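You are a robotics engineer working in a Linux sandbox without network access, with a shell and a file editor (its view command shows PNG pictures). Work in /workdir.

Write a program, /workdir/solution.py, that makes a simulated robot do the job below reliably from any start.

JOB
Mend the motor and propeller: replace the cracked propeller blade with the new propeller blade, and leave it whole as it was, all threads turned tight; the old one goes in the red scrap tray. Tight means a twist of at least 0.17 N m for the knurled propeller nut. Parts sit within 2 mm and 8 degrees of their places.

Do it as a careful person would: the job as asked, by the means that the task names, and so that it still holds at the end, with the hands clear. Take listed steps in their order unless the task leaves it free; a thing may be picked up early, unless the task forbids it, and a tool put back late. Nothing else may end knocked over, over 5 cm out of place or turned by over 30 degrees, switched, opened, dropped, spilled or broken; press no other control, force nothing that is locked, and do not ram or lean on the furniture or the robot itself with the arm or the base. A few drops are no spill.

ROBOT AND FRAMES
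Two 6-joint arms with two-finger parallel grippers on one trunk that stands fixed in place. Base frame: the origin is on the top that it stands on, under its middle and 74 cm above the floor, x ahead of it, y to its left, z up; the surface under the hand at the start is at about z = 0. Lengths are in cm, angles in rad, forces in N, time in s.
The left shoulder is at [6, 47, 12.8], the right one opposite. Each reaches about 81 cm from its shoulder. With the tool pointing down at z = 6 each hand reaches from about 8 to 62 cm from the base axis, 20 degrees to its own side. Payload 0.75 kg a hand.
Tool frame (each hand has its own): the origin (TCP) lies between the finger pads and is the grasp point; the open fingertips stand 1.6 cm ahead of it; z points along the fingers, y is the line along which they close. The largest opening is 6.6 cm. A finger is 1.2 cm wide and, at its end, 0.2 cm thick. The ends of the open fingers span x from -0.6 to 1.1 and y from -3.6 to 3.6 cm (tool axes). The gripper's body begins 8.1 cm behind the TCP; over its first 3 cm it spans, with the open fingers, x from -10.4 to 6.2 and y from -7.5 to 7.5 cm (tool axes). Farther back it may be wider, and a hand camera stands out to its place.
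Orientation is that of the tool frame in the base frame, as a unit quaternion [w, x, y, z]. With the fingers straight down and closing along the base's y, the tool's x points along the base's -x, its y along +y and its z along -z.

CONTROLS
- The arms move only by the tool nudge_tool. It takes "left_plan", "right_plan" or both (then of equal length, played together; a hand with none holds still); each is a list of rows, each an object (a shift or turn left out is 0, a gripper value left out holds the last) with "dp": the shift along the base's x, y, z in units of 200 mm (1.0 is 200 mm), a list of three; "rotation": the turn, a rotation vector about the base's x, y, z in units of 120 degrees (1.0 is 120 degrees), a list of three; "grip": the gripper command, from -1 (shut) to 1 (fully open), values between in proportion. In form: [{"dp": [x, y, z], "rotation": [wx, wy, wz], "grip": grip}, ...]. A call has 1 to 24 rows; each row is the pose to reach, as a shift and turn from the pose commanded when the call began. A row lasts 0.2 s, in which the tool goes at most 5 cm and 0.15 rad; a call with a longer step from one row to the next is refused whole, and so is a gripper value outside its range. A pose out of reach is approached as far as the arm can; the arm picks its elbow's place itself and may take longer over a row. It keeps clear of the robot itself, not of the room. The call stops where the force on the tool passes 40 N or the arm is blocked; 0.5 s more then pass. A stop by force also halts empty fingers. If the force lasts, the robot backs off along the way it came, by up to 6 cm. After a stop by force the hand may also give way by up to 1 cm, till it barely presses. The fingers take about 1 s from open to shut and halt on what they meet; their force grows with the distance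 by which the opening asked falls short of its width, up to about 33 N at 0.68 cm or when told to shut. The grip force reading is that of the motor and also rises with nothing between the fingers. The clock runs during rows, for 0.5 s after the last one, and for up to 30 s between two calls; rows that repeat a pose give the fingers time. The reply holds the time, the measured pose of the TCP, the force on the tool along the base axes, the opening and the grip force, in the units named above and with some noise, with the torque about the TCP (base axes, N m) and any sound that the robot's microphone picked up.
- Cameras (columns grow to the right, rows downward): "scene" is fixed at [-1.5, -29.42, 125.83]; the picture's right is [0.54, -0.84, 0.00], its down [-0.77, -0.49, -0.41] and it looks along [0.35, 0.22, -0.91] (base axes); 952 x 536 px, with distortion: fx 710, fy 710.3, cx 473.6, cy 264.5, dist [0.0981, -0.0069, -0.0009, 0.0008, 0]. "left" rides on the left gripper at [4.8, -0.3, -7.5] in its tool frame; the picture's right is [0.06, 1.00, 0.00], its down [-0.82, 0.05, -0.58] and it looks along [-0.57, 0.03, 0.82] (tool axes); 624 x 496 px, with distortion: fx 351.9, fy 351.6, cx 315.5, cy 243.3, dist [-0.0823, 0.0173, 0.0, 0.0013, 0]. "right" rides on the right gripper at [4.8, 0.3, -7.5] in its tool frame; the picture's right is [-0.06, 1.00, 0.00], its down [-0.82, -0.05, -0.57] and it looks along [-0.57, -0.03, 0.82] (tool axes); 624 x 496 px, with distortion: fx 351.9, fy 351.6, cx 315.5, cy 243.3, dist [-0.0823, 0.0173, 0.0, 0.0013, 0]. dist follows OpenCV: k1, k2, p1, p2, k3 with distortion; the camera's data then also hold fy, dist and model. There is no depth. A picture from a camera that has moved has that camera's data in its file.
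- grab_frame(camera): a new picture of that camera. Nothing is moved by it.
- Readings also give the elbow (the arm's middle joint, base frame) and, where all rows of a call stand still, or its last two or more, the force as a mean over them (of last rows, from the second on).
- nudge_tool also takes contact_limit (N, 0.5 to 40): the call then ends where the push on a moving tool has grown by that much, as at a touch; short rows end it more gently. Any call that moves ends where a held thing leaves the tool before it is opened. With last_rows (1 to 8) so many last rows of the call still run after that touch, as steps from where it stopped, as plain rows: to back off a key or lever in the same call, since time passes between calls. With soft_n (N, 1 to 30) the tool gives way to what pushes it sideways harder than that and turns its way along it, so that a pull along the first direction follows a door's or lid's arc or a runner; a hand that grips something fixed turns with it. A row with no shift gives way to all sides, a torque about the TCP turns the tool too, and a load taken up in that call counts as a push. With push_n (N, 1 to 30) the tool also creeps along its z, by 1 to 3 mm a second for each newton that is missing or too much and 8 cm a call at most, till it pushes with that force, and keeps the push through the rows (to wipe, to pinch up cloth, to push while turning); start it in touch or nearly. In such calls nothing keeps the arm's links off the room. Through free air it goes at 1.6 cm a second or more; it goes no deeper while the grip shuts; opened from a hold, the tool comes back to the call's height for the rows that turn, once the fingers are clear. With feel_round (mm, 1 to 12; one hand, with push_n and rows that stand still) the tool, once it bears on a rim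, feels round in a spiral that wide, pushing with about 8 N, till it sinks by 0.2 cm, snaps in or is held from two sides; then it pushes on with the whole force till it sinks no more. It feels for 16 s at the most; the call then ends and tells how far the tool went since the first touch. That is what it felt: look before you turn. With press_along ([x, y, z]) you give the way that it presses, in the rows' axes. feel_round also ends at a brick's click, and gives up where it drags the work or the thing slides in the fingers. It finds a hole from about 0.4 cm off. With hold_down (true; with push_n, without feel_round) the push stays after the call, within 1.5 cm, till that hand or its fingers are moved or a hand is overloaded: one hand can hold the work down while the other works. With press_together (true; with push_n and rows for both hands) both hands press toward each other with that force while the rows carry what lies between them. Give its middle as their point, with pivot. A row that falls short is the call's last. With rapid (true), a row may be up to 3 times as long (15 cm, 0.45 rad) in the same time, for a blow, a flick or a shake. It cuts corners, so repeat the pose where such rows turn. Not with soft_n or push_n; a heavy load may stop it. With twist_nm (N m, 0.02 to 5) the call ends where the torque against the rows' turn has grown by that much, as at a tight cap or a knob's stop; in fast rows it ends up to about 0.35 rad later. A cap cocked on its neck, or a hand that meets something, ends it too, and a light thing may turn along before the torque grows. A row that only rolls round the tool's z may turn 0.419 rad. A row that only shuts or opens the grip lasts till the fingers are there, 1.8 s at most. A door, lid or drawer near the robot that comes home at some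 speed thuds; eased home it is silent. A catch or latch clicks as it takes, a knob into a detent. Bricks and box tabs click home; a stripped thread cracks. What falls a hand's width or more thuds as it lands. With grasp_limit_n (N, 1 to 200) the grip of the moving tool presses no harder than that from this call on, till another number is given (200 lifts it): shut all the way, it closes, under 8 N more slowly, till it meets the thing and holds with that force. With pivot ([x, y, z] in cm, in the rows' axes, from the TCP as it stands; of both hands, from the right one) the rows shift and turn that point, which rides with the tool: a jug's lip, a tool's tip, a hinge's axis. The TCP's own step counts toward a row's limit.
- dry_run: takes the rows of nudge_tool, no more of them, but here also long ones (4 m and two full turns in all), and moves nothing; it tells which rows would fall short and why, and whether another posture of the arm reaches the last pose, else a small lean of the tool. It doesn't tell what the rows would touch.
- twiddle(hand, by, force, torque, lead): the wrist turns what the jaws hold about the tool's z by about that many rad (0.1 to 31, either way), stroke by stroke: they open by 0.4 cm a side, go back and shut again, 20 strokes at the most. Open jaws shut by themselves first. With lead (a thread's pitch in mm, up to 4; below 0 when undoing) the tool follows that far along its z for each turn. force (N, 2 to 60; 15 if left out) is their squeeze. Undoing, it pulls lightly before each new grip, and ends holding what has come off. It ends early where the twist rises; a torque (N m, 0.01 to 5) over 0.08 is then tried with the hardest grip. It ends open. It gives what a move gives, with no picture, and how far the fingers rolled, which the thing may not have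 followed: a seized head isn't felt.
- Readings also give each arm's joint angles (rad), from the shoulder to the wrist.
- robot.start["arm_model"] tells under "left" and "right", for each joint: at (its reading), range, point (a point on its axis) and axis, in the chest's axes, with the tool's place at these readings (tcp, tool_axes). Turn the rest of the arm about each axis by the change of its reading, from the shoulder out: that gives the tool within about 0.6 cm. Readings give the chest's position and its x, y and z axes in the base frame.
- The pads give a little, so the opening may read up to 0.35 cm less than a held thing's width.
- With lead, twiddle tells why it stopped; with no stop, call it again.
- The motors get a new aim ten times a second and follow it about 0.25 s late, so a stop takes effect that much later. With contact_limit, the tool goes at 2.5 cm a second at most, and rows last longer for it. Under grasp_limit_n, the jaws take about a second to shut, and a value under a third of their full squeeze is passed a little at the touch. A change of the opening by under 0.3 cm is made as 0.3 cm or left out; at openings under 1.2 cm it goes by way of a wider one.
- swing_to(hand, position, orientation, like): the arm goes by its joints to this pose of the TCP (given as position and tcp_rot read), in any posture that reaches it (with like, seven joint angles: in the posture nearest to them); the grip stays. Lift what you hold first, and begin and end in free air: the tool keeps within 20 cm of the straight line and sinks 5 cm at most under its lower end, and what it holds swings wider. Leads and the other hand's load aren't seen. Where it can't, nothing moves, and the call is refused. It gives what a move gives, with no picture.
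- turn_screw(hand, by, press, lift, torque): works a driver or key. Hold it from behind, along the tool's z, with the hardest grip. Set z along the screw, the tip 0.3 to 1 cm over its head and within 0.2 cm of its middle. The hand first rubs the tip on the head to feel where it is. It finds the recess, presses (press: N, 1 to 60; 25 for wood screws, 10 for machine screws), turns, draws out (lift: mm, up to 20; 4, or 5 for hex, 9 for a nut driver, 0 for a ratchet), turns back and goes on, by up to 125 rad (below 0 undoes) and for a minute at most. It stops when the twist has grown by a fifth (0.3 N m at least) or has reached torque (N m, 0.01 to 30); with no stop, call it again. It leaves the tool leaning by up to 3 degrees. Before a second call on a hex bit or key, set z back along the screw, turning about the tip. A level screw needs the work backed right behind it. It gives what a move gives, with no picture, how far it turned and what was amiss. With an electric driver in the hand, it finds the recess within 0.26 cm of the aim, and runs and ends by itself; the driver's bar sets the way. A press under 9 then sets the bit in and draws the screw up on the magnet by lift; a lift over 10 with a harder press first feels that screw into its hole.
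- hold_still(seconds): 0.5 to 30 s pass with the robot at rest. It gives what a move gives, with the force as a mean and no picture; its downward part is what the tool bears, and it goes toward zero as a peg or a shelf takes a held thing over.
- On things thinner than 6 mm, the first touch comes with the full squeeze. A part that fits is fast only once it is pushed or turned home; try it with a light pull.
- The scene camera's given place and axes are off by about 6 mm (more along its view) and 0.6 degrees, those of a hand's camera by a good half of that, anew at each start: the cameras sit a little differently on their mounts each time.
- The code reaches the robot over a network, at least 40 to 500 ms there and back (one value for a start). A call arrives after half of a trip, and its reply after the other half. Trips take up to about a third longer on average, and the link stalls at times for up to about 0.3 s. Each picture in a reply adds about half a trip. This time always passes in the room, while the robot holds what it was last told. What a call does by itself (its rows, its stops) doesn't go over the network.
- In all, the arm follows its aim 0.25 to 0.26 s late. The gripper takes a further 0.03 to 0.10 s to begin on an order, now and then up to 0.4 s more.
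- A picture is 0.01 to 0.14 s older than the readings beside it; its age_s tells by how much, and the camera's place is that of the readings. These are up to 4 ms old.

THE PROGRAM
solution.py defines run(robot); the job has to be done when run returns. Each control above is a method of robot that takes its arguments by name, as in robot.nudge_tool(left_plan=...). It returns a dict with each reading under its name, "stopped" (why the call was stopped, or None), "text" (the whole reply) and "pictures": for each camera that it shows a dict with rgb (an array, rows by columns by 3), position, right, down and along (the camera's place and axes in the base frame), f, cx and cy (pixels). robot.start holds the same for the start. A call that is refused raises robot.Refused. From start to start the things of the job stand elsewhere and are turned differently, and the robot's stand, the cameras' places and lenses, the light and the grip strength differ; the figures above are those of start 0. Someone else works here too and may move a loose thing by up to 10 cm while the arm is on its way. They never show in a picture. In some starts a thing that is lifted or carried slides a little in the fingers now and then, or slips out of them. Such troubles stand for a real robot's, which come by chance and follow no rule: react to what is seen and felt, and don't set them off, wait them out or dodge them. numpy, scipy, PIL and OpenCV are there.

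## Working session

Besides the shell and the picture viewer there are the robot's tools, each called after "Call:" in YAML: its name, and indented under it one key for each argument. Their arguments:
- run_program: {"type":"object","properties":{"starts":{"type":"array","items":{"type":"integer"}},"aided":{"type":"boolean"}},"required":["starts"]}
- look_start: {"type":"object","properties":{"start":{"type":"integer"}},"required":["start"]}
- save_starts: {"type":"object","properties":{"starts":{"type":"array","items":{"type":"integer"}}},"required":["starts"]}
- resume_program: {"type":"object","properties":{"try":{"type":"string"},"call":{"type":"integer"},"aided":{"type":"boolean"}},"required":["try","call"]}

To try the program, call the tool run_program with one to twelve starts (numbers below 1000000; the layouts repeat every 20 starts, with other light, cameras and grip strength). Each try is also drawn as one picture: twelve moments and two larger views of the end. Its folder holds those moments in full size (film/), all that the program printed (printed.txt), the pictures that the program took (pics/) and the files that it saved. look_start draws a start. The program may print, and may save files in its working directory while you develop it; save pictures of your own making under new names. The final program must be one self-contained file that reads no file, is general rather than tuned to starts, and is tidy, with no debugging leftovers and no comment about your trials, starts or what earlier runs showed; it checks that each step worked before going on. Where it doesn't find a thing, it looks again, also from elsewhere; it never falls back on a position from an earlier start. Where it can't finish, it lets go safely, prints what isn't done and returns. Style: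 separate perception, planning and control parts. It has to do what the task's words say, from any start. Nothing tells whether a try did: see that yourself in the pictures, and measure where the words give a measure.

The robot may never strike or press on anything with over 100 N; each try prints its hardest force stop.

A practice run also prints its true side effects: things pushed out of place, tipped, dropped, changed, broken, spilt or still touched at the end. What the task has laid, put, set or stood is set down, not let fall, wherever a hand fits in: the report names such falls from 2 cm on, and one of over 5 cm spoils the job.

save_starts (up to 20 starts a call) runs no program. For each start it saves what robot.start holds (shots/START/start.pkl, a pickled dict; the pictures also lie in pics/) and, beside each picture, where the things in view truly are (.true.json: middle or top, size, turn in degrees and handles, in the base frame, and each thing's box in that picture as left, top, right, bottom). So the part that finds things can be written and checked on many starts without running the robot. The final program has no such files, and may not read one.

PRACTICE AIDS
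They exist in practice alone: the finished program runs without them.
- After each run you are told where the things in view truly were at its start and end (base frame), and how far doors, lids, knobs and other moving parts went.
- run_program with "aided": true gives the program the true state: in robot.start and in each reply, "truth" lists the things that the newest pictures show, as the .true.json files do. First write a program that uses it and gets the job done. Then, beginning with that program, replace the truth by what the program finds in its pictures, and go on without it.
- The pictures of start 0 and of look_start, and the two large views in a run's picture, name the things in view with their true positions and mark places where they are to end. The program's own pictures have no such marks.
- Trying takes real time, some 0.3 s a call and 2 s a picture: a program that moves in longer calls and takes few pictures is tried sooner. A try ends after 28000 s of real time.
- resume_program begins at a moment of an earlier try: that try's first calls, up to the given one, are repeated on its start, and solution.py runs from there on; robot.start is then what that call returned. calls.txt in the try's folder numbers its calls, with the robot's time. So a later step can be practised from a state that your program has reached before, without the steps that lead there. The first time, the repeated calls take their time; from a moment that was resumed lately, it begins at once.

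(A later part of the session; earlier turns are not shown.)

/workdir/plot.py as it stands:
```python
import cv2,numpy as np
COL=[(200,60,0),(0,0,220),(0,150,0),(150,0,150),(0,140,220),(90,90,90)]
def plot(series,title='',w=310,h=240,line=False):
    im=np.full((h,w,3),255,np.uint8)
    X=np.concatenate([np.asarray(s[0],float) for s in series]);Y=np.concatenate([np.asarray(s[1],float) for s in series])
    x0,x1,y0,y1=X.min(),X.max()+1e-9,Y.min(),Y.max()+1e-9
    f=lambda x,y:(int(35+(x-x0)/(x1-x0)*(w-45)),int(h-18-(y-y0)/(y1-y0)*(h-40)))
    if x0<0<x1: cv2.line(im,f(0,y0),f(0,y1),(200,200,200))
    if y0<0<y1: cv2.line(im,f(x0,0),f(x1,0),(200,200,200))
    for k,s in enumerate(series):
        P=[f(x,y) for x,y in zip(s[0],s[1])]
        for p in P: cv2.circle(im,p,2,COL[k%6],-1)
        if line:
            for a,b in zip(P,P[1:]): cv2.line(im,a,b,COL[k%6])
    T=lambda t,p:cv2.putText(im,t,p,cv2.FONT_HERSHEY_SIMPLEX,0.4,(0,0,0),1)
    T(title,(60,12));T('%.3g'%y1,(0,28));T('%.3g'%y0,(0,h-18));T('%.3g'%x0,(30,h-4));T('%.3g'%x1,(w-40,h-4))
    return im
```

```bash
cd /workdir && cat src/b1_pic.py src/b2_rig.py
```

```text
# ---------------------------------------------------------------------------
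# Perception: pictures, colours and edges
# ---------------------------------------------------------------------------
class Picture:
    """A picture with its lens and the camera's axes R and place p."""

    def __init__(self, shot):
        self.rgb = shot['rgb'].astype(np.float32)
        self.focal = np.array([shot['f'], shot.get('fy', shot['f'])])
        self.centre = np.array([shot['cx'], shot['cy']])
        self.dist = np.array(shot.get('dist', np.zeros(5)), float)
        self.R = Rotation.from_matrix(np.array([shot['right'], shot['down'], shot['along']]).T).as_matrix()
        self.p = np.array(shot['position'], float)
        smooth = cv2.GaussianBlur(self.rgb, (0, 0), 0.8) + 2
        red, blue = np.log(smooth[..., 0] / smooth[..., 1]), np.log(smooth[..., 2] / smooth[..., 1])
        brown = (abs(red - 0.265) < 0.185) & (abs(blue + 0.275) < 0.175) & (abs(smooth.max(2) - 112) < 53)
        self.clear = np.ones(self.rgb.shape[:2], bool)
        self.brown = np.median(smooth[brown], 0) if brown.sum() > 500 else np.array([120.0, 96.0, 72.0])

    def tone(self, colours):
        """Redness, blueness and lightness, all as log ratios to the board's brown."""
        ratio = np.log((colours + 2) / self.brown)
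        return np.array([ratio[..., 0] - ratio[..., 1], ratio[..., 2] - ratio[..., 1], ratio[..., 1]])

    def pixels(self, seen):
        """Pixels of points that are given in the camera's axes."""
        depth = np.maximum(seen[..., 2], 1e-3)
        x, y = seen[..., 0] / depth, seen[..., 1] / depth
        k1, k2, p1, p2, k3 = self.dist
        r2 = np.minimum(x * x + y * y, 2.0)
        gain = 1 + r2 * (k1 + r2 * (k2 + r2 * k3))
        return np.stack([x * gain + 2 * p1 * x * y + p2 * (r2 + 2 * x * x),
                         y * gain + 2 * p2 * x * y + p1 * (r2 + 2 * y * y)], -1) * self.focal + self.centre

    def project(self, points):
        return self.pixels((points - self.p) @ self.R)

    def hide(self, points):
        """Takes what lies behind the convex body with these corners out of view."""
        hull = cv2.convexHull(np.round(self.project(points)).astype(np.int32))
        self.clear = cv2.fillConvexPoly(self.clear.astype(np.uint8), hull, 0) > 0

    def shows(self, pixels, margin=2):
        size = np.array(self.rgb.shape[1::-1]) - 1
        column, row = np.moveaxis(np.clip(pixels + 0.5, 0, size).astype(int), -1, 0)
        return np.all((pixels > margin) & (pixels < size - margin), -1) & self.clear[row, column]

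    def colours(self, pixels):
        pixels = pixels.astype(np.float32)
        return cv2.remap(self.rgb, pixels[..., 0], pixels[..., 1], cv2.INTER_LINEAR, borderMode=cv2.BORDER_REPLICATE)

    def plan_view(self, middle, half, cell):
        """A level square round `middle` as the picture shows it: its points, their tones and which are in view."""
        steps = np.arange(-half, half + cell / 2, cell)
        points = middle + np.stack(np.meshgrid(steps, steps, [0.0]), -1)[:, :, 0]
        pixels = self.project(points)
        return points, self.tone(self.colours(pixels)), self.shows(pixels)

    def seek(self, pixels, normals, reach, test):
        """Along each outward normal, the distance to the edge that `test` likes best, and how much it does."""
        steps = np.arange(-np.ceil(reach) - 4, np.ceil(reach) + 5)
        line = pixels[:, None] + normals[:, None] * steps[:, None]
        beside = normals[:, None, ::-1] * [1, -1]
        profile = sum(self.colours(line + k * beside) for k in (-1, 0, 1)) / 3
        sums, at = np.cumsum(np.pad(profile, ((0, 0), (1, 0), (0, 0))), 1), np.arange(4, len(steps) - 4)
        inner, outer = (sums[:, at] - sums[:, at - 3]) / 3, (sums[:, at + 4] - sums[:, at + 1]) / 3
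        liking = test(self.tone(inner), self.tone(outer)) * self.shows(line[:, at], 4)
        contrast = np.linalg.norm(np.log((inner + 10) / (outer + 10)), axis=2)
        best = np.argmax(liking * contrast ** 0.5 * (1 - 0.3 * (steps[at] / (reach + 1)) ** 2), 1)
        offset = steps[at][best]
        for _ in range(2):
            near = self.colours(pixels[:, None] + normals[:, None] * (offset[:, None] + np.arange(-3.5, 3.6, 0.5))[..., None])
            inner, outer = near[:, :3].mean(1), near[:, -3:].mean(1)
            share = ((near[:, 3:-3].mean(1) - outer) * (inner - outer)).sum(1) / (((inner - outer) ** 2).sum(1) + 1e-3)
            offset = offset + np.clip((share - 0.5) * 4.5, -1.5, 1.5)
        return offset, liking[np.arange(len(pixels)), best]


def is_board(tone):
    return ramp(np.hypot(tone[0], tone[1]), 0.22, 0.14) * ramp(tone[2], 0.6, 0.45) * ramp(tone[2], -0.9, -0.65)


def is_blue(tone):
    return ramp(tone[1] - tone[0], 0.5, 0.75)


def is_orange(tone):
    return ramp(tone[0], 0.35, 0.55) * ramp(tone[1], 0.1, -0.05)


def is_red(tone):
    return ramp(tone[0], 0.5, 0.8) * ramp(tone[1], -0.05, 0.1)


def is_yellow(tone):
    return ramp(tone[1], -0.35, -0.55) * ramp(tone[0], 0.25, 0.1) * ramp(tone[2], 0.0, 0.25)


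def edge_of(colour):
    return lambda inner, outer: colour(inner) * (1 - colour(outer))


def any_edge(inner, outer):
    return ramp(np.linalg.norm(inner - outer, axis=0), 0.04, 0.2)


def darker_edge(inner, outer):
    return ramp(outer[2] - inner[2], 0.05, 0.3)


def lighter_edge(inner, outer):
    return darker_edge(outer, inner)


def board_edge(inner, outer):
    return is_board(inner) * ramp(outer[2] - inner[2], 0.15, 0.28) * ramp(np.hypot(*(outer - inner)[:2]), 0.2, 0.13)


def stand_edge(inner, outer):
    return is_blue(inner) * is_board(outer)


def finger_edge(inner, outer):
    return ramp(inner[2], -0.35, -0.6) * ramp(outer[2] - inner[2], 0.25, 0.5)


def along(corners, spacing, spare=0.0):
    """Points and directions along a line of corners that runs anticlockwise as the camera sees it."""
    corners = np.asarray(corners, float)
    sides = np.diff(corners, axis=0)
    ends = np.r_[0, np.cumsum(np.linalg.norm(sides, axis=1))]
    at = np.arange(spacing / 2, ends[-1], spacing)
    side = np.searchsorted(ends, at, 'right') - 1
    keep = (at - ends[side] >= spare) & (ends[side + 1] - at >= spare)
    return (corners[side] + unit(sides)[side] * (at - ends[side])[:, None])[keep], unit(sides)[side][keep]


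def oblong(length, width, z, x=0.0):
    return np.array([[x + i * length / 2, j * width / 2, z] for i, j in ((-1, -1), (1, -1), (1, 1), (-1, 1), (-1, -1))])


def circle(radius, z, count=48):
    angles = np.linspace(0, 2 * np.pi, count + 1)
    return np.c_[radius * np.cos(angles), radius * np.sin(angles), np.full(count + 1, z)]


def silhouette(profile, eye, spacing):
    """The outline of a convex turned body, given as (radius, z) pairs, as it looks from `eye`."""
    cloud = np.vstack([circle(radius, z, 72)[:-1] for radius, z in profile])
    ahead = unit(cloud.mean(0) - eye)
    right = unit(np.cross(ahead, [0.6, 0.8, 0.01]) if abs(ahead[2]) > 0.7 else np.cross(ahead, UP))
    flat = (cloud - eye) @ np.array([right, np.cross(right, ahead)]).T / ((cloud - eye) @ ahead)[:, None]
    hull = cv2.convexHull(flat.astype(np.float32), returnPoints=False)[:, 0]
    return along(cloud[np.r_[hull, hull[0]]], spacing)


def fit_outline(picture, outline, camera, unknowns, reaches):
    """Lays a model's outline on the picture's edges.

    camera(x) is the camera's place and axes in the model's frame, with x in standard deviations from what is
    expected; outline(eye) lists the edges as (points, directions, test).
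    Returns x, its covariance and, for each edge, the share of its points in view that agree with the picture.
    """
    x, spread = np.zeros(unknowns), np.eye(unknowns)
    for reach in reaches:
        eye, axes = camera(x)
        found, counts = [], []
        for index, (points, directions, test) in enumerate(outline(eye)):
            seen = (points - eye) @ axes
            pixels = picture.pixels(seen)
            normals = unit(picture.pixels(seen + 1e-3 * directions @ axes) - pixels)[:, ::-1] * [-1, 1]
            use = (seen[:, 2] > 2) & picture.shows(pixels, 4 - reach / 2)
            counts.append(use.sum())
            if use.any():
                offset, liking = picture.seek(pixels[use], normals[use], reach, test)
                edge = pixels[use] + normals[use] * offset[:, None]
                found.append(np.c_[points[use], edge, normals[use], np.full(len(edge), index)][liking > 0.3])
        found = np.vstack(found + [np.zeros((0, 8))])
        if len(found) < 8:
            return np.zeros(unknowns), np.eye(unknowns), np.zeros(len(counts))

        def misfit(x):
            eye, axes = camera(x)
            return ((picture.pixels((found[:, :3] - eye) @ axes) - found[:, 3:5]) * found[:, 5:7]).sum(1)

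        scale = reach / 6
        for _ in range(5):
            error = misfit(x)
            slope = np.array([misfit(x + 1e-3 * step) - error for step in np.eye(unknowns)]).T / 1e-3
            weight = 1 / (1 + (error / scale) ** 2) / (2 * scale) ** 2
            spread = np.linalg.inv(slope.T @ (weight[:, None] * slope) + np.eye(unknowns))
            x = x - spread @ (slope.T @ (weight * error) + x)
    agreeing = np.bincount(found[abs(misfit(x)) < 1.0, 7].astype(int), minlength=len(counts))
    return x, spread, agreeing / np.maximum(counts, 1)


# ---------------------------------------------------------------------------
# Perception: the hand cameras and the rig
# ---------------------------------------------------------------------------
def given_mount(side):
    """The hand camera's place and axes in the tool frame as the robot gives them."""
    sign = 1 if side == 'left' else -1
    ahead = unit(np.array([-0.574, 0.035 * sign, 0.818]))
    right = unit(np.cross(np.cross(ahead, [0.06 * sign, 0.998, 0.0]), ahead))
    return np.array([4.8, -0.3 * sign, -7.5]), np.array([right, np.cross(ahead, right), ahead]).T


def find_mount(picture, side, width):
    """The camera's true seat on the hand, from the outline of the open fingers."""
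    edges = []
    for sign in (1, -1):
        points, directions = along(FINGER * [1, sign, 1] + [0, sign * width / 2, 0], 0.15, 0.2)
        use = points[:, 2] > np.where(points[:, 0] > 0.5, -0.9, -2.1)
        edges.append((points[use], -sign * directions[use], finger_edge))
    place, axes = given_mount(side)
    camera = lambda x: (place + 0.3 * x[:3], turn(0.25 * DEG * x[3:]) @ axes)
    x, _, agreeing = fit_outline(picture, lambda eye: edges, camera, 6, (35, 20, 8, 4, 3))
    return camera(x) if agreeing.min() > 0.5 else None


def rig_outline(eye):
    points, directions = along(oblong(9.72, 11.72, 3.17), 0.2, 0.5)
    far = ((eye - points) * np.cross(directions, UP)).sum(1) < -0.3
    return [(*along(oblong(33.92, 56.0, BOARD_TOP, 4.0), 0.7, 0.5), board_edge), (points[far], directions[far], stand_edge)]


def fresh_rig_outline(eye):
    """The rig before any work, with the spinner in its place."""
    points, directions = silhouette(SPINNER.profile, eye - SPINNER.seat * UP, 0.3)
    return rig_outline(eye) + [(points + SPINNER.seat * UP, directions, edge_of(is_orange))]


def ring_mean(values, inner, outer, cell):
    """For each cell of a plan view, the mean of the values in a ring round it."""
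    steps = np.arange(-int(outer / cell), int(outer / cell) + 1) * cell
    radius = np.hypot(*np.meshgrid(steps, steps))
    ring = ((radius >= inner) & (radius <= outer)).astype(np.float32)
    return cv2.filter2D(values.astype(np.float32), -1, ring / ring.sum(), borderType=cv2.BORDER_CONSTANT)


def find_rig(picture, middle, half):
    """Roughly where the motor's axis is: an orange spinner above a blue stand."""
    points, tone, shown = picture.plan_view(at_height(middle, 12.5), half, 0.25)
    orange = ring_mean(is_orange(tone) * shown, 0, 2.6, 0.25)
    _, tone, shown = picture.plan_view(at_height(middle, 3.2), half, 0.25)
    score = orange * ramp(ring_mean(is_blue(tone) * shown, 3.0, 5.5, 0.25), 0.0, 0.25)
    return at_height(points.reshape(-1, 3)[score.argmax()], 0) if score.max() > 0.3 else None
```

```bash
cd /workdir && cat src/b3_things.py src/c_arm.py src/e_job.py
```

```text
# ---------------------------------------------------------------------------
# Perception: the parts
# ---------------------------------------------------------------------------
def locate(picture, outline, pose, span, yaw_span=0.0):
    """The level shift and turn of `pose`, within ±span and ±yaw_span, at which the picture shows the outline best."""
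    edges = outline((picture.p - pose.p) @ pose.R)
    pixel = np.linalg.norm(picture.p - pose.p) / picture.focal[0]
    size = max(np.abs(points[:, :2]).max() for points, _, _ in edges)
    grid = lambda span, step: np.linspace(-span, span, 2 * int(np.ceil(span / step)) + 1)
    shifts = np.stack(np.meshgrid(grid(span, 1.5 * pixel), grid(span, 1.5 * pixel), [0.0]), -1).reshape(-1, 3)
    best = -1, pose
    for yaw in grid(yaw_span, 2 * pixel / size):
        R, score = yawed(yaw) @ pose.R, 0
        for points, directions, test in edges:
            points = pose.p + points @ R.T
            normals = unit(picture.project(points + 1e-3 * directions @ R.T) - picture.project(points))[:, ::-1] * [-1, 1]
            pixels = picture.project(points + shifts[:, None])
            inner, outer = (picture.tone(picture.colours(pixels + k * normals)) for k in (-1.5, 1.5))
            liking = test(inner, outer) * (1 + ramp(np.linalg.norm(inner - outer, axis=0), 0, 1))
            score = score + (liking * picture.shows(pixels)).sum(1) / np.sqrt(len(points))
        if score.max() > best[0]:
            best = score.max(), Pose(pose.p + shifts[score.argmax()], R)
    return best[1]


def fit_pose(picture, outline, pose, leeway, reaches=(4, 3, 2)):
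    """A thing's pose from its outline, starting from `pose`; leeway is in cm and degrees, in the thing's axes."""
    leeway = np.array(leeway) * np.repeat([1, DEG], 3)
    moved = lambda x: pose @ Pose(leeway[:3] * x[:3], turn(leeway[3:] * x[3:]))
    x, _, agreeing = fit_outline(picture, outline, lambda x: moved(x).inverse() @ Pose(picture.p, picture.R), 6, reaches)
    return moved(x), agreeing


def root_outline(eye):
    """A blade's root block and its hole; the origin is the hole's upper end, x points to the tip."""
    return [(*along(oblong(1.75, 1.1, 0, 0.275), 0.1, 0.15), any_edge),
            (*along(oblong(0.42, 0.42, 0), 0.05, 0.1), any_edge)]


def blade_outline(eye):
    """The whole blade: root, hole, foil and yellow tip."""
    side = np.array([[x, -y, -0.36] for x, y in BLADE_SHAPE])
    shape = np.vstack([side, side[::-1] * [1, -1, 1]])
    tip = shape[shape[:, 0] >= BLADE_SHAPE[-3][0]]
    points, directions = along(shape, 0.25)
    foil = (points[:, 0] > 2) & (points[:, 0] < tip[0, 0] - 0.2)
    return root_outline(eye) + [(points[foil], directions[foil], darker_edge),
                                (*along(np.vstack([tip, tip[:1]]), 0.15, 0.1), edge_of(is_yellow))]


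def hub_outline(eye):
    """Rim, slot walls and pins; the origin lies on the axis at the hub's top, x runs along the empty slot."""
    rim = circle(2.15, -0.03, 180)
    edges = [along(rim[10:51], 0.15), along(rim[130:171], 0.15)]
    edges += [along([[0.37, 0.64, 0], [2.1, 0.64, 0]], 0.1, 0.15), along([[2.1, -0.64, 0], [0.37, -0.64, 0]], 0.1, 0.15)]
    pins = [along(circle(0.135, 0) + PIN * heading(k * 120 * DEG), 0.04) for k in range(3)]
    return [(*edge, any_edge) for edge in edges] + [(*edge, lighter_edge) for edge in pins]


def part_outline(part):
    """A turned part's silhouette and, for a flat one, its top's near edge and its hole; the origin is its foot."""
    def outline(eye):
        edges = [silhouette(part.profile, eye, 0.08 * part.profile[0][0])]
        if part is not SPINNER:
            points, directions = along(circle(*part.profile[-1]), 0.08 * part.profile[0][0])
            near = ((eye - points) * np.cross(directions, UP)).sum(1) > 1.0
            edges += [along(circle(BORE, part.height), 0.1)] + [(points[near], directions[near])] * bool(near.any())
        return [(*edge, any_edge) for edge in edges]
    return outline


def shaft_outline(eye):
    """The shaft's flat end and its thread's shoulder; the origin is the end's middle."""
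    return [(*along(circle(0.3, 0), 0.05), any_edge), (*silhouette(((0.38, -0.12), (0.4, -1.0)), eye, 0.07), any_edge)]
# ---------------------------------------------------------------------------
# Control
# ---------------------------------------------------------------------------
class Chain:
    """Kinematics of one arm in the base frame."""
    JOINTS = [0, 1, 3, 4, 5, 6]

    def __init__(self, start, side):
        model, chest = start['arm_model'][side], np.array(start['chest position'])
        self.home = np.array(model['at'])[self.JOINTS]
        self.range = np.array(model['range'])[self.JOINTS]
        self.points = np.array(model['point'])[self.JOINTS] + chest
        self.axes = unit(np.array(model['axis'])[self.JOINTS])
        self.tcp = np.array(model['tcp']) + chest
        self.tool = Rotation.from_matrix(np.array(model['tool_axes']).T).as_matrix()

    def forward(self, q):
        """The TCP's place and axes, and the Jacobian."""
        axes, points, R, t = [], [], np.eye(3), np.zeros(3)
        for axis, point, own in zip(self.axes, self.points, turn(self.axes * (q - self.home)[:, None])):
            axes.append(R @ axis)
            points.append(R @ point + t)
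            t, R = t + R @ (point - own @ point), R @ own
        p = R @ self.tcp + t
        return p, R @ self.tool, np.vstack([np.cross(axes, p - np.array(points)).T, np.transpose(axes)])

    def solve(self, p, R, q, shoulder_fixed=False):
        """Joint angles near q for a pose; with a fixed shoulder the place counts before the axes."""
        q, weight = np.array(q, float), np.repeat([1.0, 1.0 if shoulder_fixed else 20.0], 3)
        for _ in range(30):
            now, axes, J = self.forward(q)
            J = J * weight[:, None]
            if shoulder_fixed:
                J[:, 1] = 0
            error = np.r_[p - now, turn_of(R @ axes.T)] * weight
            step = np.linalg.solve(J.T @ J + 0.02 * np.eye(6), J.T @ error)
            q += step * min(1.0, 0.25 / (np.abs(step).max() + 1e-12))
            if np.abs(step).max() < 2e-5:
                break
        return q


class Arm:
    """One arm, moved in the rig frame with its joints' friction and offsets made good."""
    DEAD_BAND = np.array([0.002, 0.02, 0.0, 0.002, 0.0, 0.002])

    def __init__(self, robot, side):
        self.robot, self.side = robot, side
        self.chain = Chain(robot.start, side)
        self.errors = np.zeros(9)       # joint offsets, then the rig's x, y and yaw in the base frame
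        self.trim = np.zeros(6)         # how far each joint's command has to lead
        self.way = np.zeros(6)          # the way each joint was last sent
        self.take(robot.start)
        self.aim = self.chain.forward(self.q)[:2]
        self.goal = self.q.copy()

    def take(self, reply):
        read = lambda name: reply[f'{self.side}_{name}']
        w, x, y, z = read('tcp_rot')
        self.q = self.chain.solve(np.array(read('position')), Rotation.from_quat([x, y, z, w]).as_matrix(),
                                  np.array(read('joint angles'))[Chain.JOINTS])
        self.width, self.squeeze = read('gripper_width'), read('grasp_force')
        self.force, self.moment = np.array(read('ft_force')), np.array(read('moment'))
        self.reply = reply

    def pose_at(self, q, errors=None):
        errors = self.errors if errors is None else errors
        p, R, _ = self.chain.forward(q + errors[:6])
        back = yawed(-errors[8])
        return back @ (p - at_height(errors[6:8], 0)), back @ R

    def joints_for(self, p, R, near, shoulder_fixed=False):
        rig, offsets = yawed(self.errors[8]), self.errors[:6]
        return self.chain.solve(rig @ p + at_height(self.errors[6:8], 0), rig @ R, near + offsets, shoulder_fixed) - offsets

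    @property
    def p(self):
        return self.pose_at(self.q)[0]

    @property
    def R(self):
        return self.pose_at(self.q)[1]

    def lead(self, q):
        """Command minus joint angles at rest: sag, dead band and trim."""
        reach = np.linalg.norm((self.chain.forward(q)[0] - self.chain.points[0])[:2])
        return self.trim + self.way * self.DEAD_BAND + np.array([0, -0.00047, -0.0001, 0, 0, 0]) * reach

    def anchor(self):
        """Gives the arm an absolute command, from which the later shifts are counted."""
        self.way[:] = 0
        p, R, _ = self.chain.forward(self.q + self.lead(self.q))
        x, y, z, w = Rotation.from_matrix(R).as_quat()
        self.take(self.robot.swing_to(hand=self.side, position=p.tolist(), orientation=[w, x, y, z]))
        self.aim, self.goal = (p, R), self.q.copy()

    def play(self, poses, width=None, **options):
        """Sends commanded poses, given in the base frame, as rows."""
        for first in range(0, len(poses), 24):
            part = poses[first:first + 24]
            rows = [{'dp': ((p - self.aim[0]) / 20).tolist(),
                     'rotation': (turn_of(R @ self.aim[1].T) / (120 * DEG)).tolist()} for p, R in part]
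            if width is not None:
                for row in rows:
                    row['grip'] = float(np.clip(width / 3.3 - 1, -1, 1))
            self.take(self.robot.nudge_tool(**{f'{self.side}_plan': rows}, **options))
            self.aim = part[-1]
            if self.reply['stopped']:
                self.way[:] = 0
                self.aim, self.goal = self.chain.forward(self.q + self.lead(self.q))[:2], self.q.copy()
                return False
        return True

    def follow(self, path, shoulder_fixed=False, learn=True, rest=0, **options):
        """Leads the joints through a list of angles."""
        poses, last, previous = [], self.q, self.aim
        for q in path:
            moving = np.abs(q - last) > 0.001
            self.way = np.where(moving, np.sign(q - last), self.way)
            last = np.where(moving, q, last)
            if shoulder_fixed:
                self.way[1] = 0
            p, R, _ = self.chain.forward(q + self.lead(q))
            shift, spin = p - previous[0], turn_of(R @ previous[1].T)
            count = int(max(np.linalg.norm(shift) / 4.8, np.linalg.norm(spin) / 0.145)) + 1
            poses += [(previous[0] + shift * k / count, turn(spin * k / count) @ previous[1]) for k in range(1, count + 1)]
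            previous = p, R
        self.goal = path[-1]
        done = self.play(poses + poses[-1:] * rest, **options)
        if done and learn:
            self.trim = np.clip(self.trim + 0.35 * np.clip(self.goal - self.q, -0.02, 0.02), -0.04, 0.04)
        return done

    def move(self, p, R=None, step=3.0, **options):
        """A straight move; a short one leaves the shoulder where it sticks if the tool stays true enough."""
        start, axes = self.pose_at(self.q)
        R = self.pose_at(self.goal)[1] if R is None else R
        shift, spin = p - start, turn_of(R @ axes.T)
        lean = turn_of(self.pose_at(self.joints_for(p, R, self.q, True))[1] @ R.T)
        fixed = np.linalg.norm(shift) < 4 and np.linalg.norm(lean) < 0.8 * DEG
        count, path = int(max(np.linalg.norm(shift) / step, np.linalg.norm(spin) / 0.12)) + 1, [self.q]
        for k in np.arange(1, count + 1) / count:
            path.append(self.joints_for(start + shift * k, turn(spin * k) @ axes, path[-1], fixed))
        return self.follow(path[1:], fixed, **options)

    def swing(self, p, R, **options):
        """A move by the joints, which is safe where the wrist passes through straight."""
        goal = self.joints_for(p, R, self.q)
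        goal[5] = wrapped(goal[5])
        count = int(np.abs(goal - self.q).max() / 0.1) + 1
        return self.follow([self.q + (goal - self.q) * k / count for k in range(1, count + 1)], **options)

    def settle(self, p, R, across=0.1, upright=0.1, tries=10, **options):
        """Moves to a pose and corrects until the readings agree with it."""
        for left in range(tries, -1, -1):
            error = p - self.p
            if (np.linalg.norm(error[:2]) < across and abs(error[2]) < upright
                    and np.linalg.norm(turn_of(R @ self.R.T)) < 1.5 * DEG):
                return True
            if not left or not self.move(p, R, rest=1, **{'step': 1.5, **options}):
                return False

    def sink(self, p, R, give=0.5, step=0.5):
        """Lowers the aim stepwise to p, or until the tool stays `give` above it; returns the tool's height."""
        level = self.p[2]
        while level > p[2] and self.p[2] - level < give:
            level = max(level - step, p[2])
            if not self.move(at_height(p, level), R, learn=False, rest=1):
                break
        return self.p[2]

    def ease_down(self, p, across, press, calls=30):
        """Lowers the TCP to p with the shoulder alone, while the wrist keeps it over p.

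        Gives up, and returns False, when the shoulder's command is `press` past the point where it should move.
        """
        command = self.chain.solve(*self.aim, self.q)
        for _ in range(calls):
            error = yawed(self.errors[8]) @ (p - self.p)
            slope = self.chain.forward(self.q + self.errors[:6])[2]
            slack = self.lead(self.q)[1] - self.trim[1] - self.way[1] * self.DEAD_BAND[1] + 0.017 - (command - self.q)[1]
            TRACE(self, error, slack)
            if error[2] > 0 or slack < -press:
                break
            command[3:5] += np.clip(0.3 * np.linalg.solve(slope[:2, 3:5], error[:2]), -0.005, 0.005)
            if np.linalg.norm(error[:2]) < across:
                command[1] += 0.005 + max(slack - 0.005, 0)
            if not self.play([self.chain.forward(command)[:2]] * 2):
                break
        self.goal = self.q.copy()
        return self.p[2] < p[2]

    def roll(self, angle, **options):
        """Turns the last joint alone."""
        p, R = self.aim
        count = int(abs(angle) / 0.4) + 1
        poses = [(p, R @ yawed(angle * k / count)) for k in range(1, count + 1)]
        self.goal = self.goal + np.r_[np.zeros(5), angle]
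        half = count // 2 if abs(angle) > 3 else 0
        return (not half or self.play(poses[:half], **options)) and self.play(poses[half:], **options)

    def grip(self, width, **options):
        self.play([self.aim], width, **options)


class Hand(Arm):
    """An arm that learns from its camera where it truly is."""
    DRIFT = np.diag(np.r_[[0.004] * 6, 0.03, 0.03, 0.001] ** 2)

    def __init__(self, robot, side):
        super().__init__(robot, side)
        self.mount = given_mount(side)
        self.spread = np.diag(np.r_[[0.04] * 6, 1.5, 1.5, 0.06] ** 2)

    def camera_at(self, errors=None):
        p, R = self.pose_at(self.q, errors)
        return p + R @ self.mount[0], R @ self.mount[1]

    def snap(self):
        picture = Picture(self.robot.grab_frame(camera=self.side)['pictures'][self.side])
        picture.p, picture.R = self.camera_at()
        return picture

    def look(self, outline=rig_outline, reaches=(12, 6, 3, 3)):
        """A new picture; the rig's edges in it correct the hand's pose."""
        picture, root = self.snap(), np.linalg.cholesky(self.spread + self.DRIFT)
        x, spread, picture.agreeing = fit_outline(picture, outline, lambda x: self.camera_at(self.errors + root @ x), 9, reaches)
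        self.errors, self.spread = self.errors + root @ x, root @ spread @ root.T
        picture.p, picture.R = self.camera_at()
        return picture


# ---------------------------------------------------------------------------
# The job
# ---------------------------------------------------------------------------
def pinching(point, R):
    """The TCP's place when the middle between the fingertips is at `point`."""
    return point - R @ PINCH


class Job:
    def __init__(self, robot):
        self.robot = robot
        self.left, self.right = Hand(robot, 'left'), Hand(robot, 'right')
        self.axis = np.zeros(3)

    def get_bearings(self):
        for hand in (self.left, self.right):
            hand.anchor()
            picture = hand.snap()
            hand.mount = find_mount(picture, hand.side, hand.width)
            picture.p, picture.R = hand.camera_at()
            hand.errors[6:8] = find_rig(picture, [35, 0], 35)[:2]
            hand.look(fresh_rig_outline, (50, 35, 20, 12, 6, 3, 3))

    def hold_bell(self):
        hand, side = self.left, 120 * DEG
        pose = lambda out, z, dip: (out * heading(side) + z * UP, tool_facing(side - np.pi, dip * DEG))
        hand.move(*pose(8, 20, 80))
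        hand.look(fresh_rig_outline, (25, 12, 6, 3, 3))
        hand.swing(*pose(8, 16, 55), width=5.8)
        keep(hand.look(fresh_rig_outline, (20, 12, 6, 3, 3)), 'l0', hand)
        hand.swing(*pose(7.5, 8.5, 14))
        keep(hand.look(fresh_rig_outline), 'l1', hand)
        hand.settle(*pose(4.5, 6.6, 12), across=0.2, upright=0.2)
        keep(hand.look(fresh_rig_outline), 'l2', hand)
        show(hand,'pre')
        hand.settle(*pose(4.0, 6.6, 12), across=0.1, upright=0.15)
        print(hand.settle(*pose(1.15, 6.55, 12), across=0.1, upright=0.15))
        keep(hand.look(fresh_rig_outline), 'l3', hand)
        show(hand,'at')
        hand.grip(0)
        show(hand,'grip')
```

```bash
cd /workdir && cat dv.py sh.py; cat body.py; ls runs; ls runs/034*; ls -la dev
```

```text
import sys,glob,pickle,json,os
os.chdir('/workdir')
for _f in sorted(glob.glob('src/[a-z]*.py')): exec(compile(open(_f).read(),_f,'exec'))
from mont import mont
from plot import plot
np.set_printoptions(suppress=True,linewidth=220,precision=2)
def draw(pic,edges,cam=None,im=None,col=(0,255,0),k=1):
    im=cv2.resize(pic.rgb[...,::-1].astype(np.uint8),None,fx=k,fy=k,interpolation=cv2.INTER_CUBIC) if im is None else im
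    eye,ax=cam or (pic.p,pic.R)
    for e in edges:
        for u in pic.pixels((e[0]-eye)@ax):
            if np.all(np.abs(u)<5000): cv2.circle(im,tuple(np.round(((u+0.5)*k-0.5)*16).astype(int)),12,col,-1,cv2.LINE_AA,4)
    return im
def old(path,side):
    pic,rep,mnt,dp,dR=pickle.load(open(path,'rb')); P=Picture(pic); g=given_mount(side)
    Rr=P.R@g[1].T; pr=P.p-Rr@g[0]; Rt=dR@Rr
    P.R=Rt@mnt[0]; P.p=pr+dp+Rt@mnt[1]-[33,-1.5,0]; return P
def free(P,outline=None,reaches=(25,12,6,3,3),s=(0.5,0.03)):
    p0,R0=P.p.copy(),P.R.copy()
    cam=lambda x:(p0+s[0]*x[:3],turn(s[1]*x[3:])@R0)
    x,C,a=fit_outline(P,outline or rig_outline,cam,6,reaches); P.p,P.R=cam(x); return x,C,a
def load(path):
    d=pickle.load(open(path,'rb')); P=object.__new__(Picture); P.__dict__.update(d); P.rgb=P.rgb.astype(np.float32); P.__dict__.setdefault('clear',np.ones(P.rgb.shape[:2],bool)); return P
def sheet(paths,cols=3,scale=1.0,crop=None,out='tmp/m.png'):
    ims=[]
    for f in paths:
        im=load(f).rgb[...,::-1].astype(np.uint8)
        if crop: im=im[crop[1]:crop[3],crop[0]:crop[2]]
        im=cv2.resize(np.ascontiguousarray(im),None,fx=scale,fy=scale,interpolation=cv2.INTER_CUBIC if scale>1 else cv2.INTER_AREA)
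        cv2.putText(im,os.path.basename(f)[:-4],(4,14),cv2.FONT_HERSHEY_SIMPLEX,0.5,(0,255,0),1); ims.append(im)
    mont(ims,out,cols)
def planimg(P,mid,half,k=100,gamma=0.7,grid=0.5):
    pts,_,_=P.plan_view(np.array(mid,float),half,1/k); im=P.colours(P.project(pts))[::-1,:,::-1]; im=np.ascontiguousarray((255*(im/255)**gamma).astype(np.uint8))
    n=im.shape[0]
    for g in np.arange(-20,20,grid):
        for h in np.arange(-20,20,grid):
            x=(g-mid[0]+half)*k;y=n-1-(h-mid[1]+half)*k
            if 0<=x<n and 0<=y<n: cv2.circle(im,(int(round(x)),int(round(y))),2 if g%1==0 and h%1==0 else 1,(0,0,255) if g==0 or h==0 else (0,255,0),-1)
    return im
def L(run,name): return load(glob.glob(f'runs/{run}*/{name}.pkl')[0])
def drawp(P,outline,pose,im=None,col=(0,255,0),k=2):
    cam=pose.inverse()@Pose(P.p,P.R); return draw(P,outline(cam.p),cam,im,col,k)
def cropat(P,im,pt,h,k=2):
    u=((P.project(np.array(pt,float))+.5)*k).astype(int); im=np.pad(im,((h,h),(h,h),(0,0))); u=np.clip(u,0,np.array(im.shape[1::-1])-2*h); return np.ascontiguousarray(im[u[1]:u[1]+2*h,u[0]:u[0]+2*h])
def ypr(R): return Rotation.from_matrix(R).as_euler('ZYX',degrees=True)
def fingers(P):
    T=Pose(*P.tool)
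    for s in (1,-1):
        pts=np.vstack([FINGER,FINGER[1:3]+[0,0.2,0],[[-1.6,1.3,-2.9],[1.6,4.5,-2.5],[-1.5,6,-3]]])
        P.hide(T.p+(pts*[1,s,1]+[0,s*P.width/2,0])@T.R.T)
exec(open('/workdir/dv.py').read())
import argparse
a=argparse.ArgumentParser();a.add_argument('run');a.add_argument('f',nargs='+');a.add_argument('-c',type=int,default=3);a.add_argument('-s',type=float,default=.8);a.add_argument('--crop')
a=a.parse_args()
sheet([p for f in a.f for p in sorted(glob.glob(f'runs/{a.run}*/{f}.pkl'))],a.c,a.s,[int(x) for x in a.crop.split(',')] if a.crop else None)
def nearest_blade(job,near):
    T=job.robot.truth; st=job.true_axis
    c=[(np.array(t['centre'])-st,t['yaw'],t['tilt'],t['foot_top_z']) for t in T if t['name']=='propeller blade']
    return min(c,key=lambda b:np.linalg.norm(b[0][:2]-near[:2]))
LOG=[]
def TRACE(h,e,s): LOG.append(f'({e[0]*100:.0f},{e[1]*100:.0f},{-e[2]*100:.0f}|{s*1000:.0f})')
def run(robot):
    job=begin(robot); L,R=job.left,job.right
    tool=lambda: Pose(R.p,R.R)
    held=Pose(np.array([1.205,0,1.235]),tool_facing(0,103.2*DEG).T)
    hub=Pose(np.array([-0.03,-0.1,9.84]),yawed(183*DEG))
    aim=lambda out,up,y=0: hub@Pose(np.array([PIN+out,y,up]),np.eye(3))@held.inverse()
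    blade=lambda: (hub.inverse()@tool()@held).p-[PIN,0,0]
    def st(n): keep(R.snap(),n,R); print(n,nearest_blade(job,np.array([-6,0,0]))); truth(job,'propeller hub')
    R.take(robot.start)
    R.settle(*aim(0,1.4),across=0.12,upright=0.2); LOG.clear()
    ok=R.ease_down(aim(0,0.52).p,0.08,0.011); print(ok,blade(),R.force,''.join(LOG)); st('m0')
    R.grip(1.6); st('m1')
    R.move(R.p+1.5*UP,learn=False); st('m2')
    R.grip(0); D=tool_facing(hub.yaw,102*DEG); at=hub.p+1.35*hub.R[:,0]
    R.settle(pinching(at+1.1*UP,D),D,across=0.12,upright=0.2); st('m3'); LOG.clear()
    ok=R.ease_down(pinching(at-0.05*UP,D),0.12,0.013); print(ok,R.p+R.R@PINCH,R.force,''.join(LOG)); st('m4')
    R.move(R.p+2*UP,learn=False); R.grip(6.6); st('m5')
    R.move(R.p+3*UP); keep(R.look(),'m6',R)
    checkpoint(job,'seated')
002_start0
003_start0
003_start1
004_start0
004_start2
005_start0
006_start0
006_start2
006_start5
007_start0
008_start0
009_start0
010_start0
011_start0
012_start0
012_start2
013_start0
014_start0
015_start0
016_start0
017_start0
018_start0
019_start0
020_start0
021_start0
022_start0
023_start0
024_start0
025_start0
026_start0
027_start0
028_start0
029_start0
030_start0
031_start0
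032_start0
033_start0
034_start0
calls.txt
cp_seated.pkl
film
film.png
m0.pkl
m1.pkl
m2.pkl
m3.pkl
m4.pkl
m5.pkl
m6.pkl
pics
printed.txt
solution.py
total 12
drwxr-xr-x 2 agent agent 4096 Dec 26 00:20 .
drwxr-xr-x 9 agent agent 4096 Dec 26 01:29 ..
-rw-r--r-- 1 agent agent 2928 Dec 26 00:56 harness.py
```

View /workdir/start0/pics/000_scene.png

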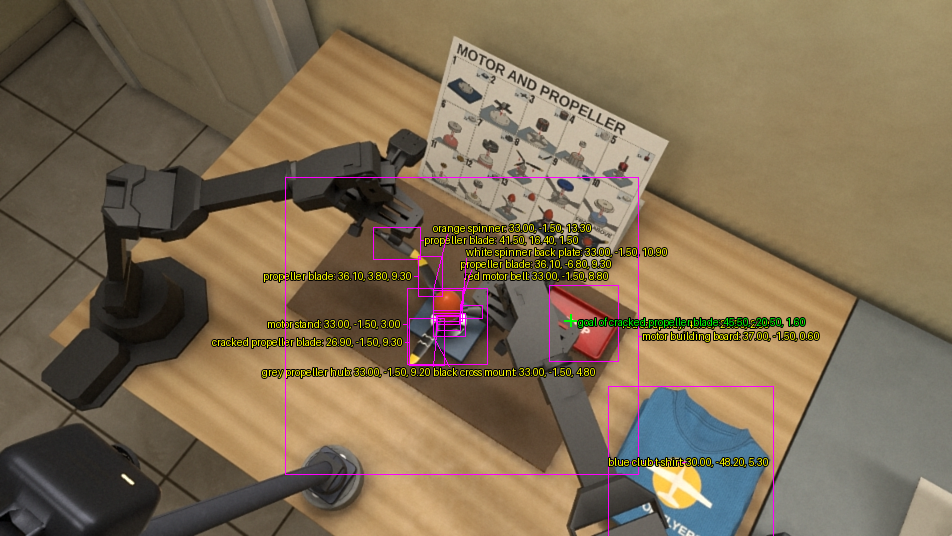

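```bash
cd /workdir && for r in 017 018 019 022 025; do echo "=== $r"; awk '/^def (tru|begin)\(/{f=1} f' runs/${r}_start0/solution.py | grep -v "^STATE=" | awk 'NR>1 && /^def run|^def [a-z_]+\(job|^[A-Z]+=/{g=1} g' | grep -v "^def tru\|T=job.robot.truth; st\|t=\[t for t in T if\|return np.array(t\['centre'\])-np.r_" | cut -c1-260; done
```

```text
=== 017
def run(robot):
    job=begin(robot); L,R=job.left,job.right
    job.get_bearings(); job.hold_bell()
    W=tool_facing(60*DEG)
    R.move(pinching(at_height([0,0],18),W),W); keep(R.look(fresh_rig_outline,(25,12,6,3,3)),'r0',R); truth(job,'bell','blade')
    print(R.settle(pinching(at_height([0,0],16),W),W)); keep(R.look(),'r1',R); show(R)
    print(R.settle(pinching(at_height([0,0],SPINNER.seat+SPINNER.bite),W),W)); keep(R.look(),'r2',R); show(R)
    R.grip(0); show(R,'grip'); keep(R.look(),'r3',R)
    R.move(pinching(at_height([0,0],15.5),W),W,step=0.6); show(R,'up'); keep(R.look(),'r4',R); truth(job,'bell','spinner')
    V=tool_facing(0); spot=np.array([-9.5,-24,0])
    R.move(pinching(at_height(spot,15),V),V); keep(R.look(),'r5',R)
    R.settle(pinching(at_height(spot,3.5),V),V); keep(R.look(),'r6',R); show(R)
    R.sink(pinching(at_height(spot,0),V),V); show(R,'sunk'); R.grip(6.6)
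    R.move(pinching(at_height(spot,8),V),V); keep(R.look(),'r7',R);truth(job,'spinner')
    R.move(pinching(at_height(spot,15),V),V)
    R.move(pinching(at_height([0,0],15.5),W),W); keep(R.look(),'r8',R)
    checkpoint(job,'nut')
=== 018
def run(robot):
    job=begin(robot); L,R=job.left,job.right
    L.play([(L.aim[0]-0.5*UP,L.aim[1])]); show(L,'preload'); R.look(); truth(job,'bell')
    W=tool_facing(60*DEG); W0=tool_facing(60*DEG-2.6); ax=np.array([0,-0.1,0]); z=12.15
    R.settle(ax+17.2*UP,W); keep(R.look(),'n0',R)
    R.roll(2.6,width=3.8); keep(R.look(),'n1',R)
    for k in range(11):
        ok=R.settle(ax+(z+1.55)*UP,W0,across=0.08,upright=0.12); show(R,f'pre{k} {ok}')
        R.grip(0); R.roll(-5.2); z+=0.125; show(R,'turned')
        if k>=5:
            p,A=R.aim; z0=R.p[2]; L.take(R.reply); l0=L.p[2]
            R.play([(p+0.5*UP,A),(p+1.2*UP,A)]); L.take(R.reply); print('  pull',R.p[2]-z0,L.p[2]-l0,R.force,L.force)
            keep(R.look(),f'p{k}',R); truth(job,'nut','bell')
            if R.p[2]-z0>0.9: break
            R.play([(p,A)])
        R.grip(3.8); R.roll(5.2)
    checkpoint(job,'nutoff')
=== 019
def run(robot):
    job=begin(robot); L,R=job.left,job.right
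    W=tool_facing(60*DEG); V=tool_facing(0); ax=np.array([0.08,-0.1,0])
    def park(part,spot,n):
        R.move(pinching(at_height(ax,15.3),R.pose_at(R.goal)[1]),step=0.8); R.swing(pinching(at_height(ax,15.3),W),W); keep(R.look(),n+'_up',R); truth(job,part.name.split()[-1])
        R.move(pinching(at_height(spot,14),V),V); R.look()
        R.settle(pinching(at_height(spot,3.0),V),V,across=0.2,upright=0.3); keep(R.look(),n+'_low',R)
        R.sink(pinching(at_height(spot,0),V),V,give=0.4,step=0.4); show(R,'sunk'); R.grip(6.6)
        R.move(pinching(at_height(spot,4),V),V); keep(R.look(),n+'_p4',R)
        R.move(pinching(at_height(spot,8),V),V); keep(R.look(),n+'_p8',R);truth(job,part.name.split()[-1])
        R.move(pinching(at_height(spot,15),V),V)
        R.move(pinching(at_height(ax,15.5),W),W); R.look()
    def take(part,n):
        R.settle(pinching(at_height(ax,14.0),W),W,across=0.2,upright=0.3); keep(R.look(),n+'_hover',R)
        ok=R.settle(pinching(at_height(ax,part.seat+part.bite),W),W,width=min(6.6,2*part.profile[0][0]+1.6)); keep(R.look(),n+'_at',R); show(R,f'at {ok}')
        R.grip(0); show(R,'grip'); keep(R.look(),n+'_grip',R)
    park(NUT,[-3,-24],'nut')
    take(WASHER,'washer'); park(WASHER,[2,-24],'washer')
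    take(BACK_PLATE,'white'); park(BACK_PLATE,[-9.5,-15],'white')
    take(HUB_PLATE,'blue'); park(HUB_PLATE,[-2,-16],'blue')
    R.settle(pinching(at_height(ax,14.0),W),W,across=0.2,upright=0.3); keep(R.look(),'hub_w',R)
    B=tool_facing(np.pi)
    R.swing(pinching(np.array([-3.5,0,14]),B),B); keep(R.look(),'hub_b',R); truth(job,'blade','hub')
    checkpoint(job,'hub')
=== 022
def run(robot):
    job=begin(robot); L,R=job.left,job.right
    side=120*DEG; pose = lambda out, z, dip: (out * heading(side) + z * UP, tool_facing(side - np.pi, dip * DEG))
    R.move(pinching(np.array([-3.5,-3,17]),R.R))
    L.grip(5.8); L.move(*pose(4,6.6,12)); L.move(*pose(8,7.5,12)); L.swing(*pose(10,16,55)); L.swing(np.array([2,24,20]),tool_facing(-90*DEG),width=6.6)
    B=tool_facing(np.pi); g=np.array([-3.15,-0.2,0])
    R.move(pinching(at_height(g,14),B),B,width=2.8); R.look(); checkpoint(job,'free')
    B=tool_facing(np.pi+2*DEG,94*DEG)
    R.settle(pinching(at_height(g,11),B),B); keep(R.look(),'c0',R)
    print(R.settle(pinching(at_height(g,8.75),B),B)); keep(R.look(),'c1',R)
    R.grip(0); show(R,'grip'); keep(R.look(),'c2',R); truth(job,'cracked','hub')
    B=tool_facing(np.pi+2*DEG,88*DEG)
    for z in (8.85,9.2,9.6,10.2,11):
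        R.move(pinching(at_height(g,z),B),B,step=0.3); show(R,'up'); keep(R.look(),f'c3_{z}',R); truth(job,'cracked','hub')
    checkpoint(job,'lifted')
=== 025
def run(robot):
    job=begin(robot); L,R=job.left,job.right
    def st(tag):
        R.look(); h=tru(job,'grey propeller hub'); b=tru(job,'cracked propeller blade'); print(f'  {tag} z{R.p[2]:.2f} w{R.width} hub',h[0],h[2],h[3],'blade',b[0],round(b[1]/DEG),b[2],b[3]); return h,b
    for k,(r,z,dip,up) in enumerate(((2.85,9.05,100,4),(2.85,9.05,100,7),(2.85,9.05,100,11))):
        h,b=st('before'); yaw=b[1]; g=at_height(b[0],0)-heading(yaw)*(6.15-r)
        B=tool_facing(yaw,dip*DEG); print('TRY',r,z,dip,up)
        R.settle(pinching(at_height(g,11),B),B,across=0.2,upright=0.3); R.look()
        R.settle(pinching(at_height(g,z),B),B,across=0.06)
        R.grip(0,grasp_limit_n=200); st('grip'); keep(R.snap(),f'g{k}',R)
        g=R.p+R.R@PINCH
        C=tool_facing(yaw,(dip-up)*DEG)
        for dz in (0.1,0.5,0.9,1.3):
            R.settle(pinching(g+dz*UP,C),C,step=0.2,tries=3); h,b=st('up')
        keep(R.snap(),f'u{k}',R)
        if h[0][2]<9.35: print('FREE'); break
        R.settle(pinching(at_height(g,z),B),B,tries=3); R.grip(2.8); R.move(pinching(at_height(g,12),B),B)
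    checkpoint(job,'lifted')
```

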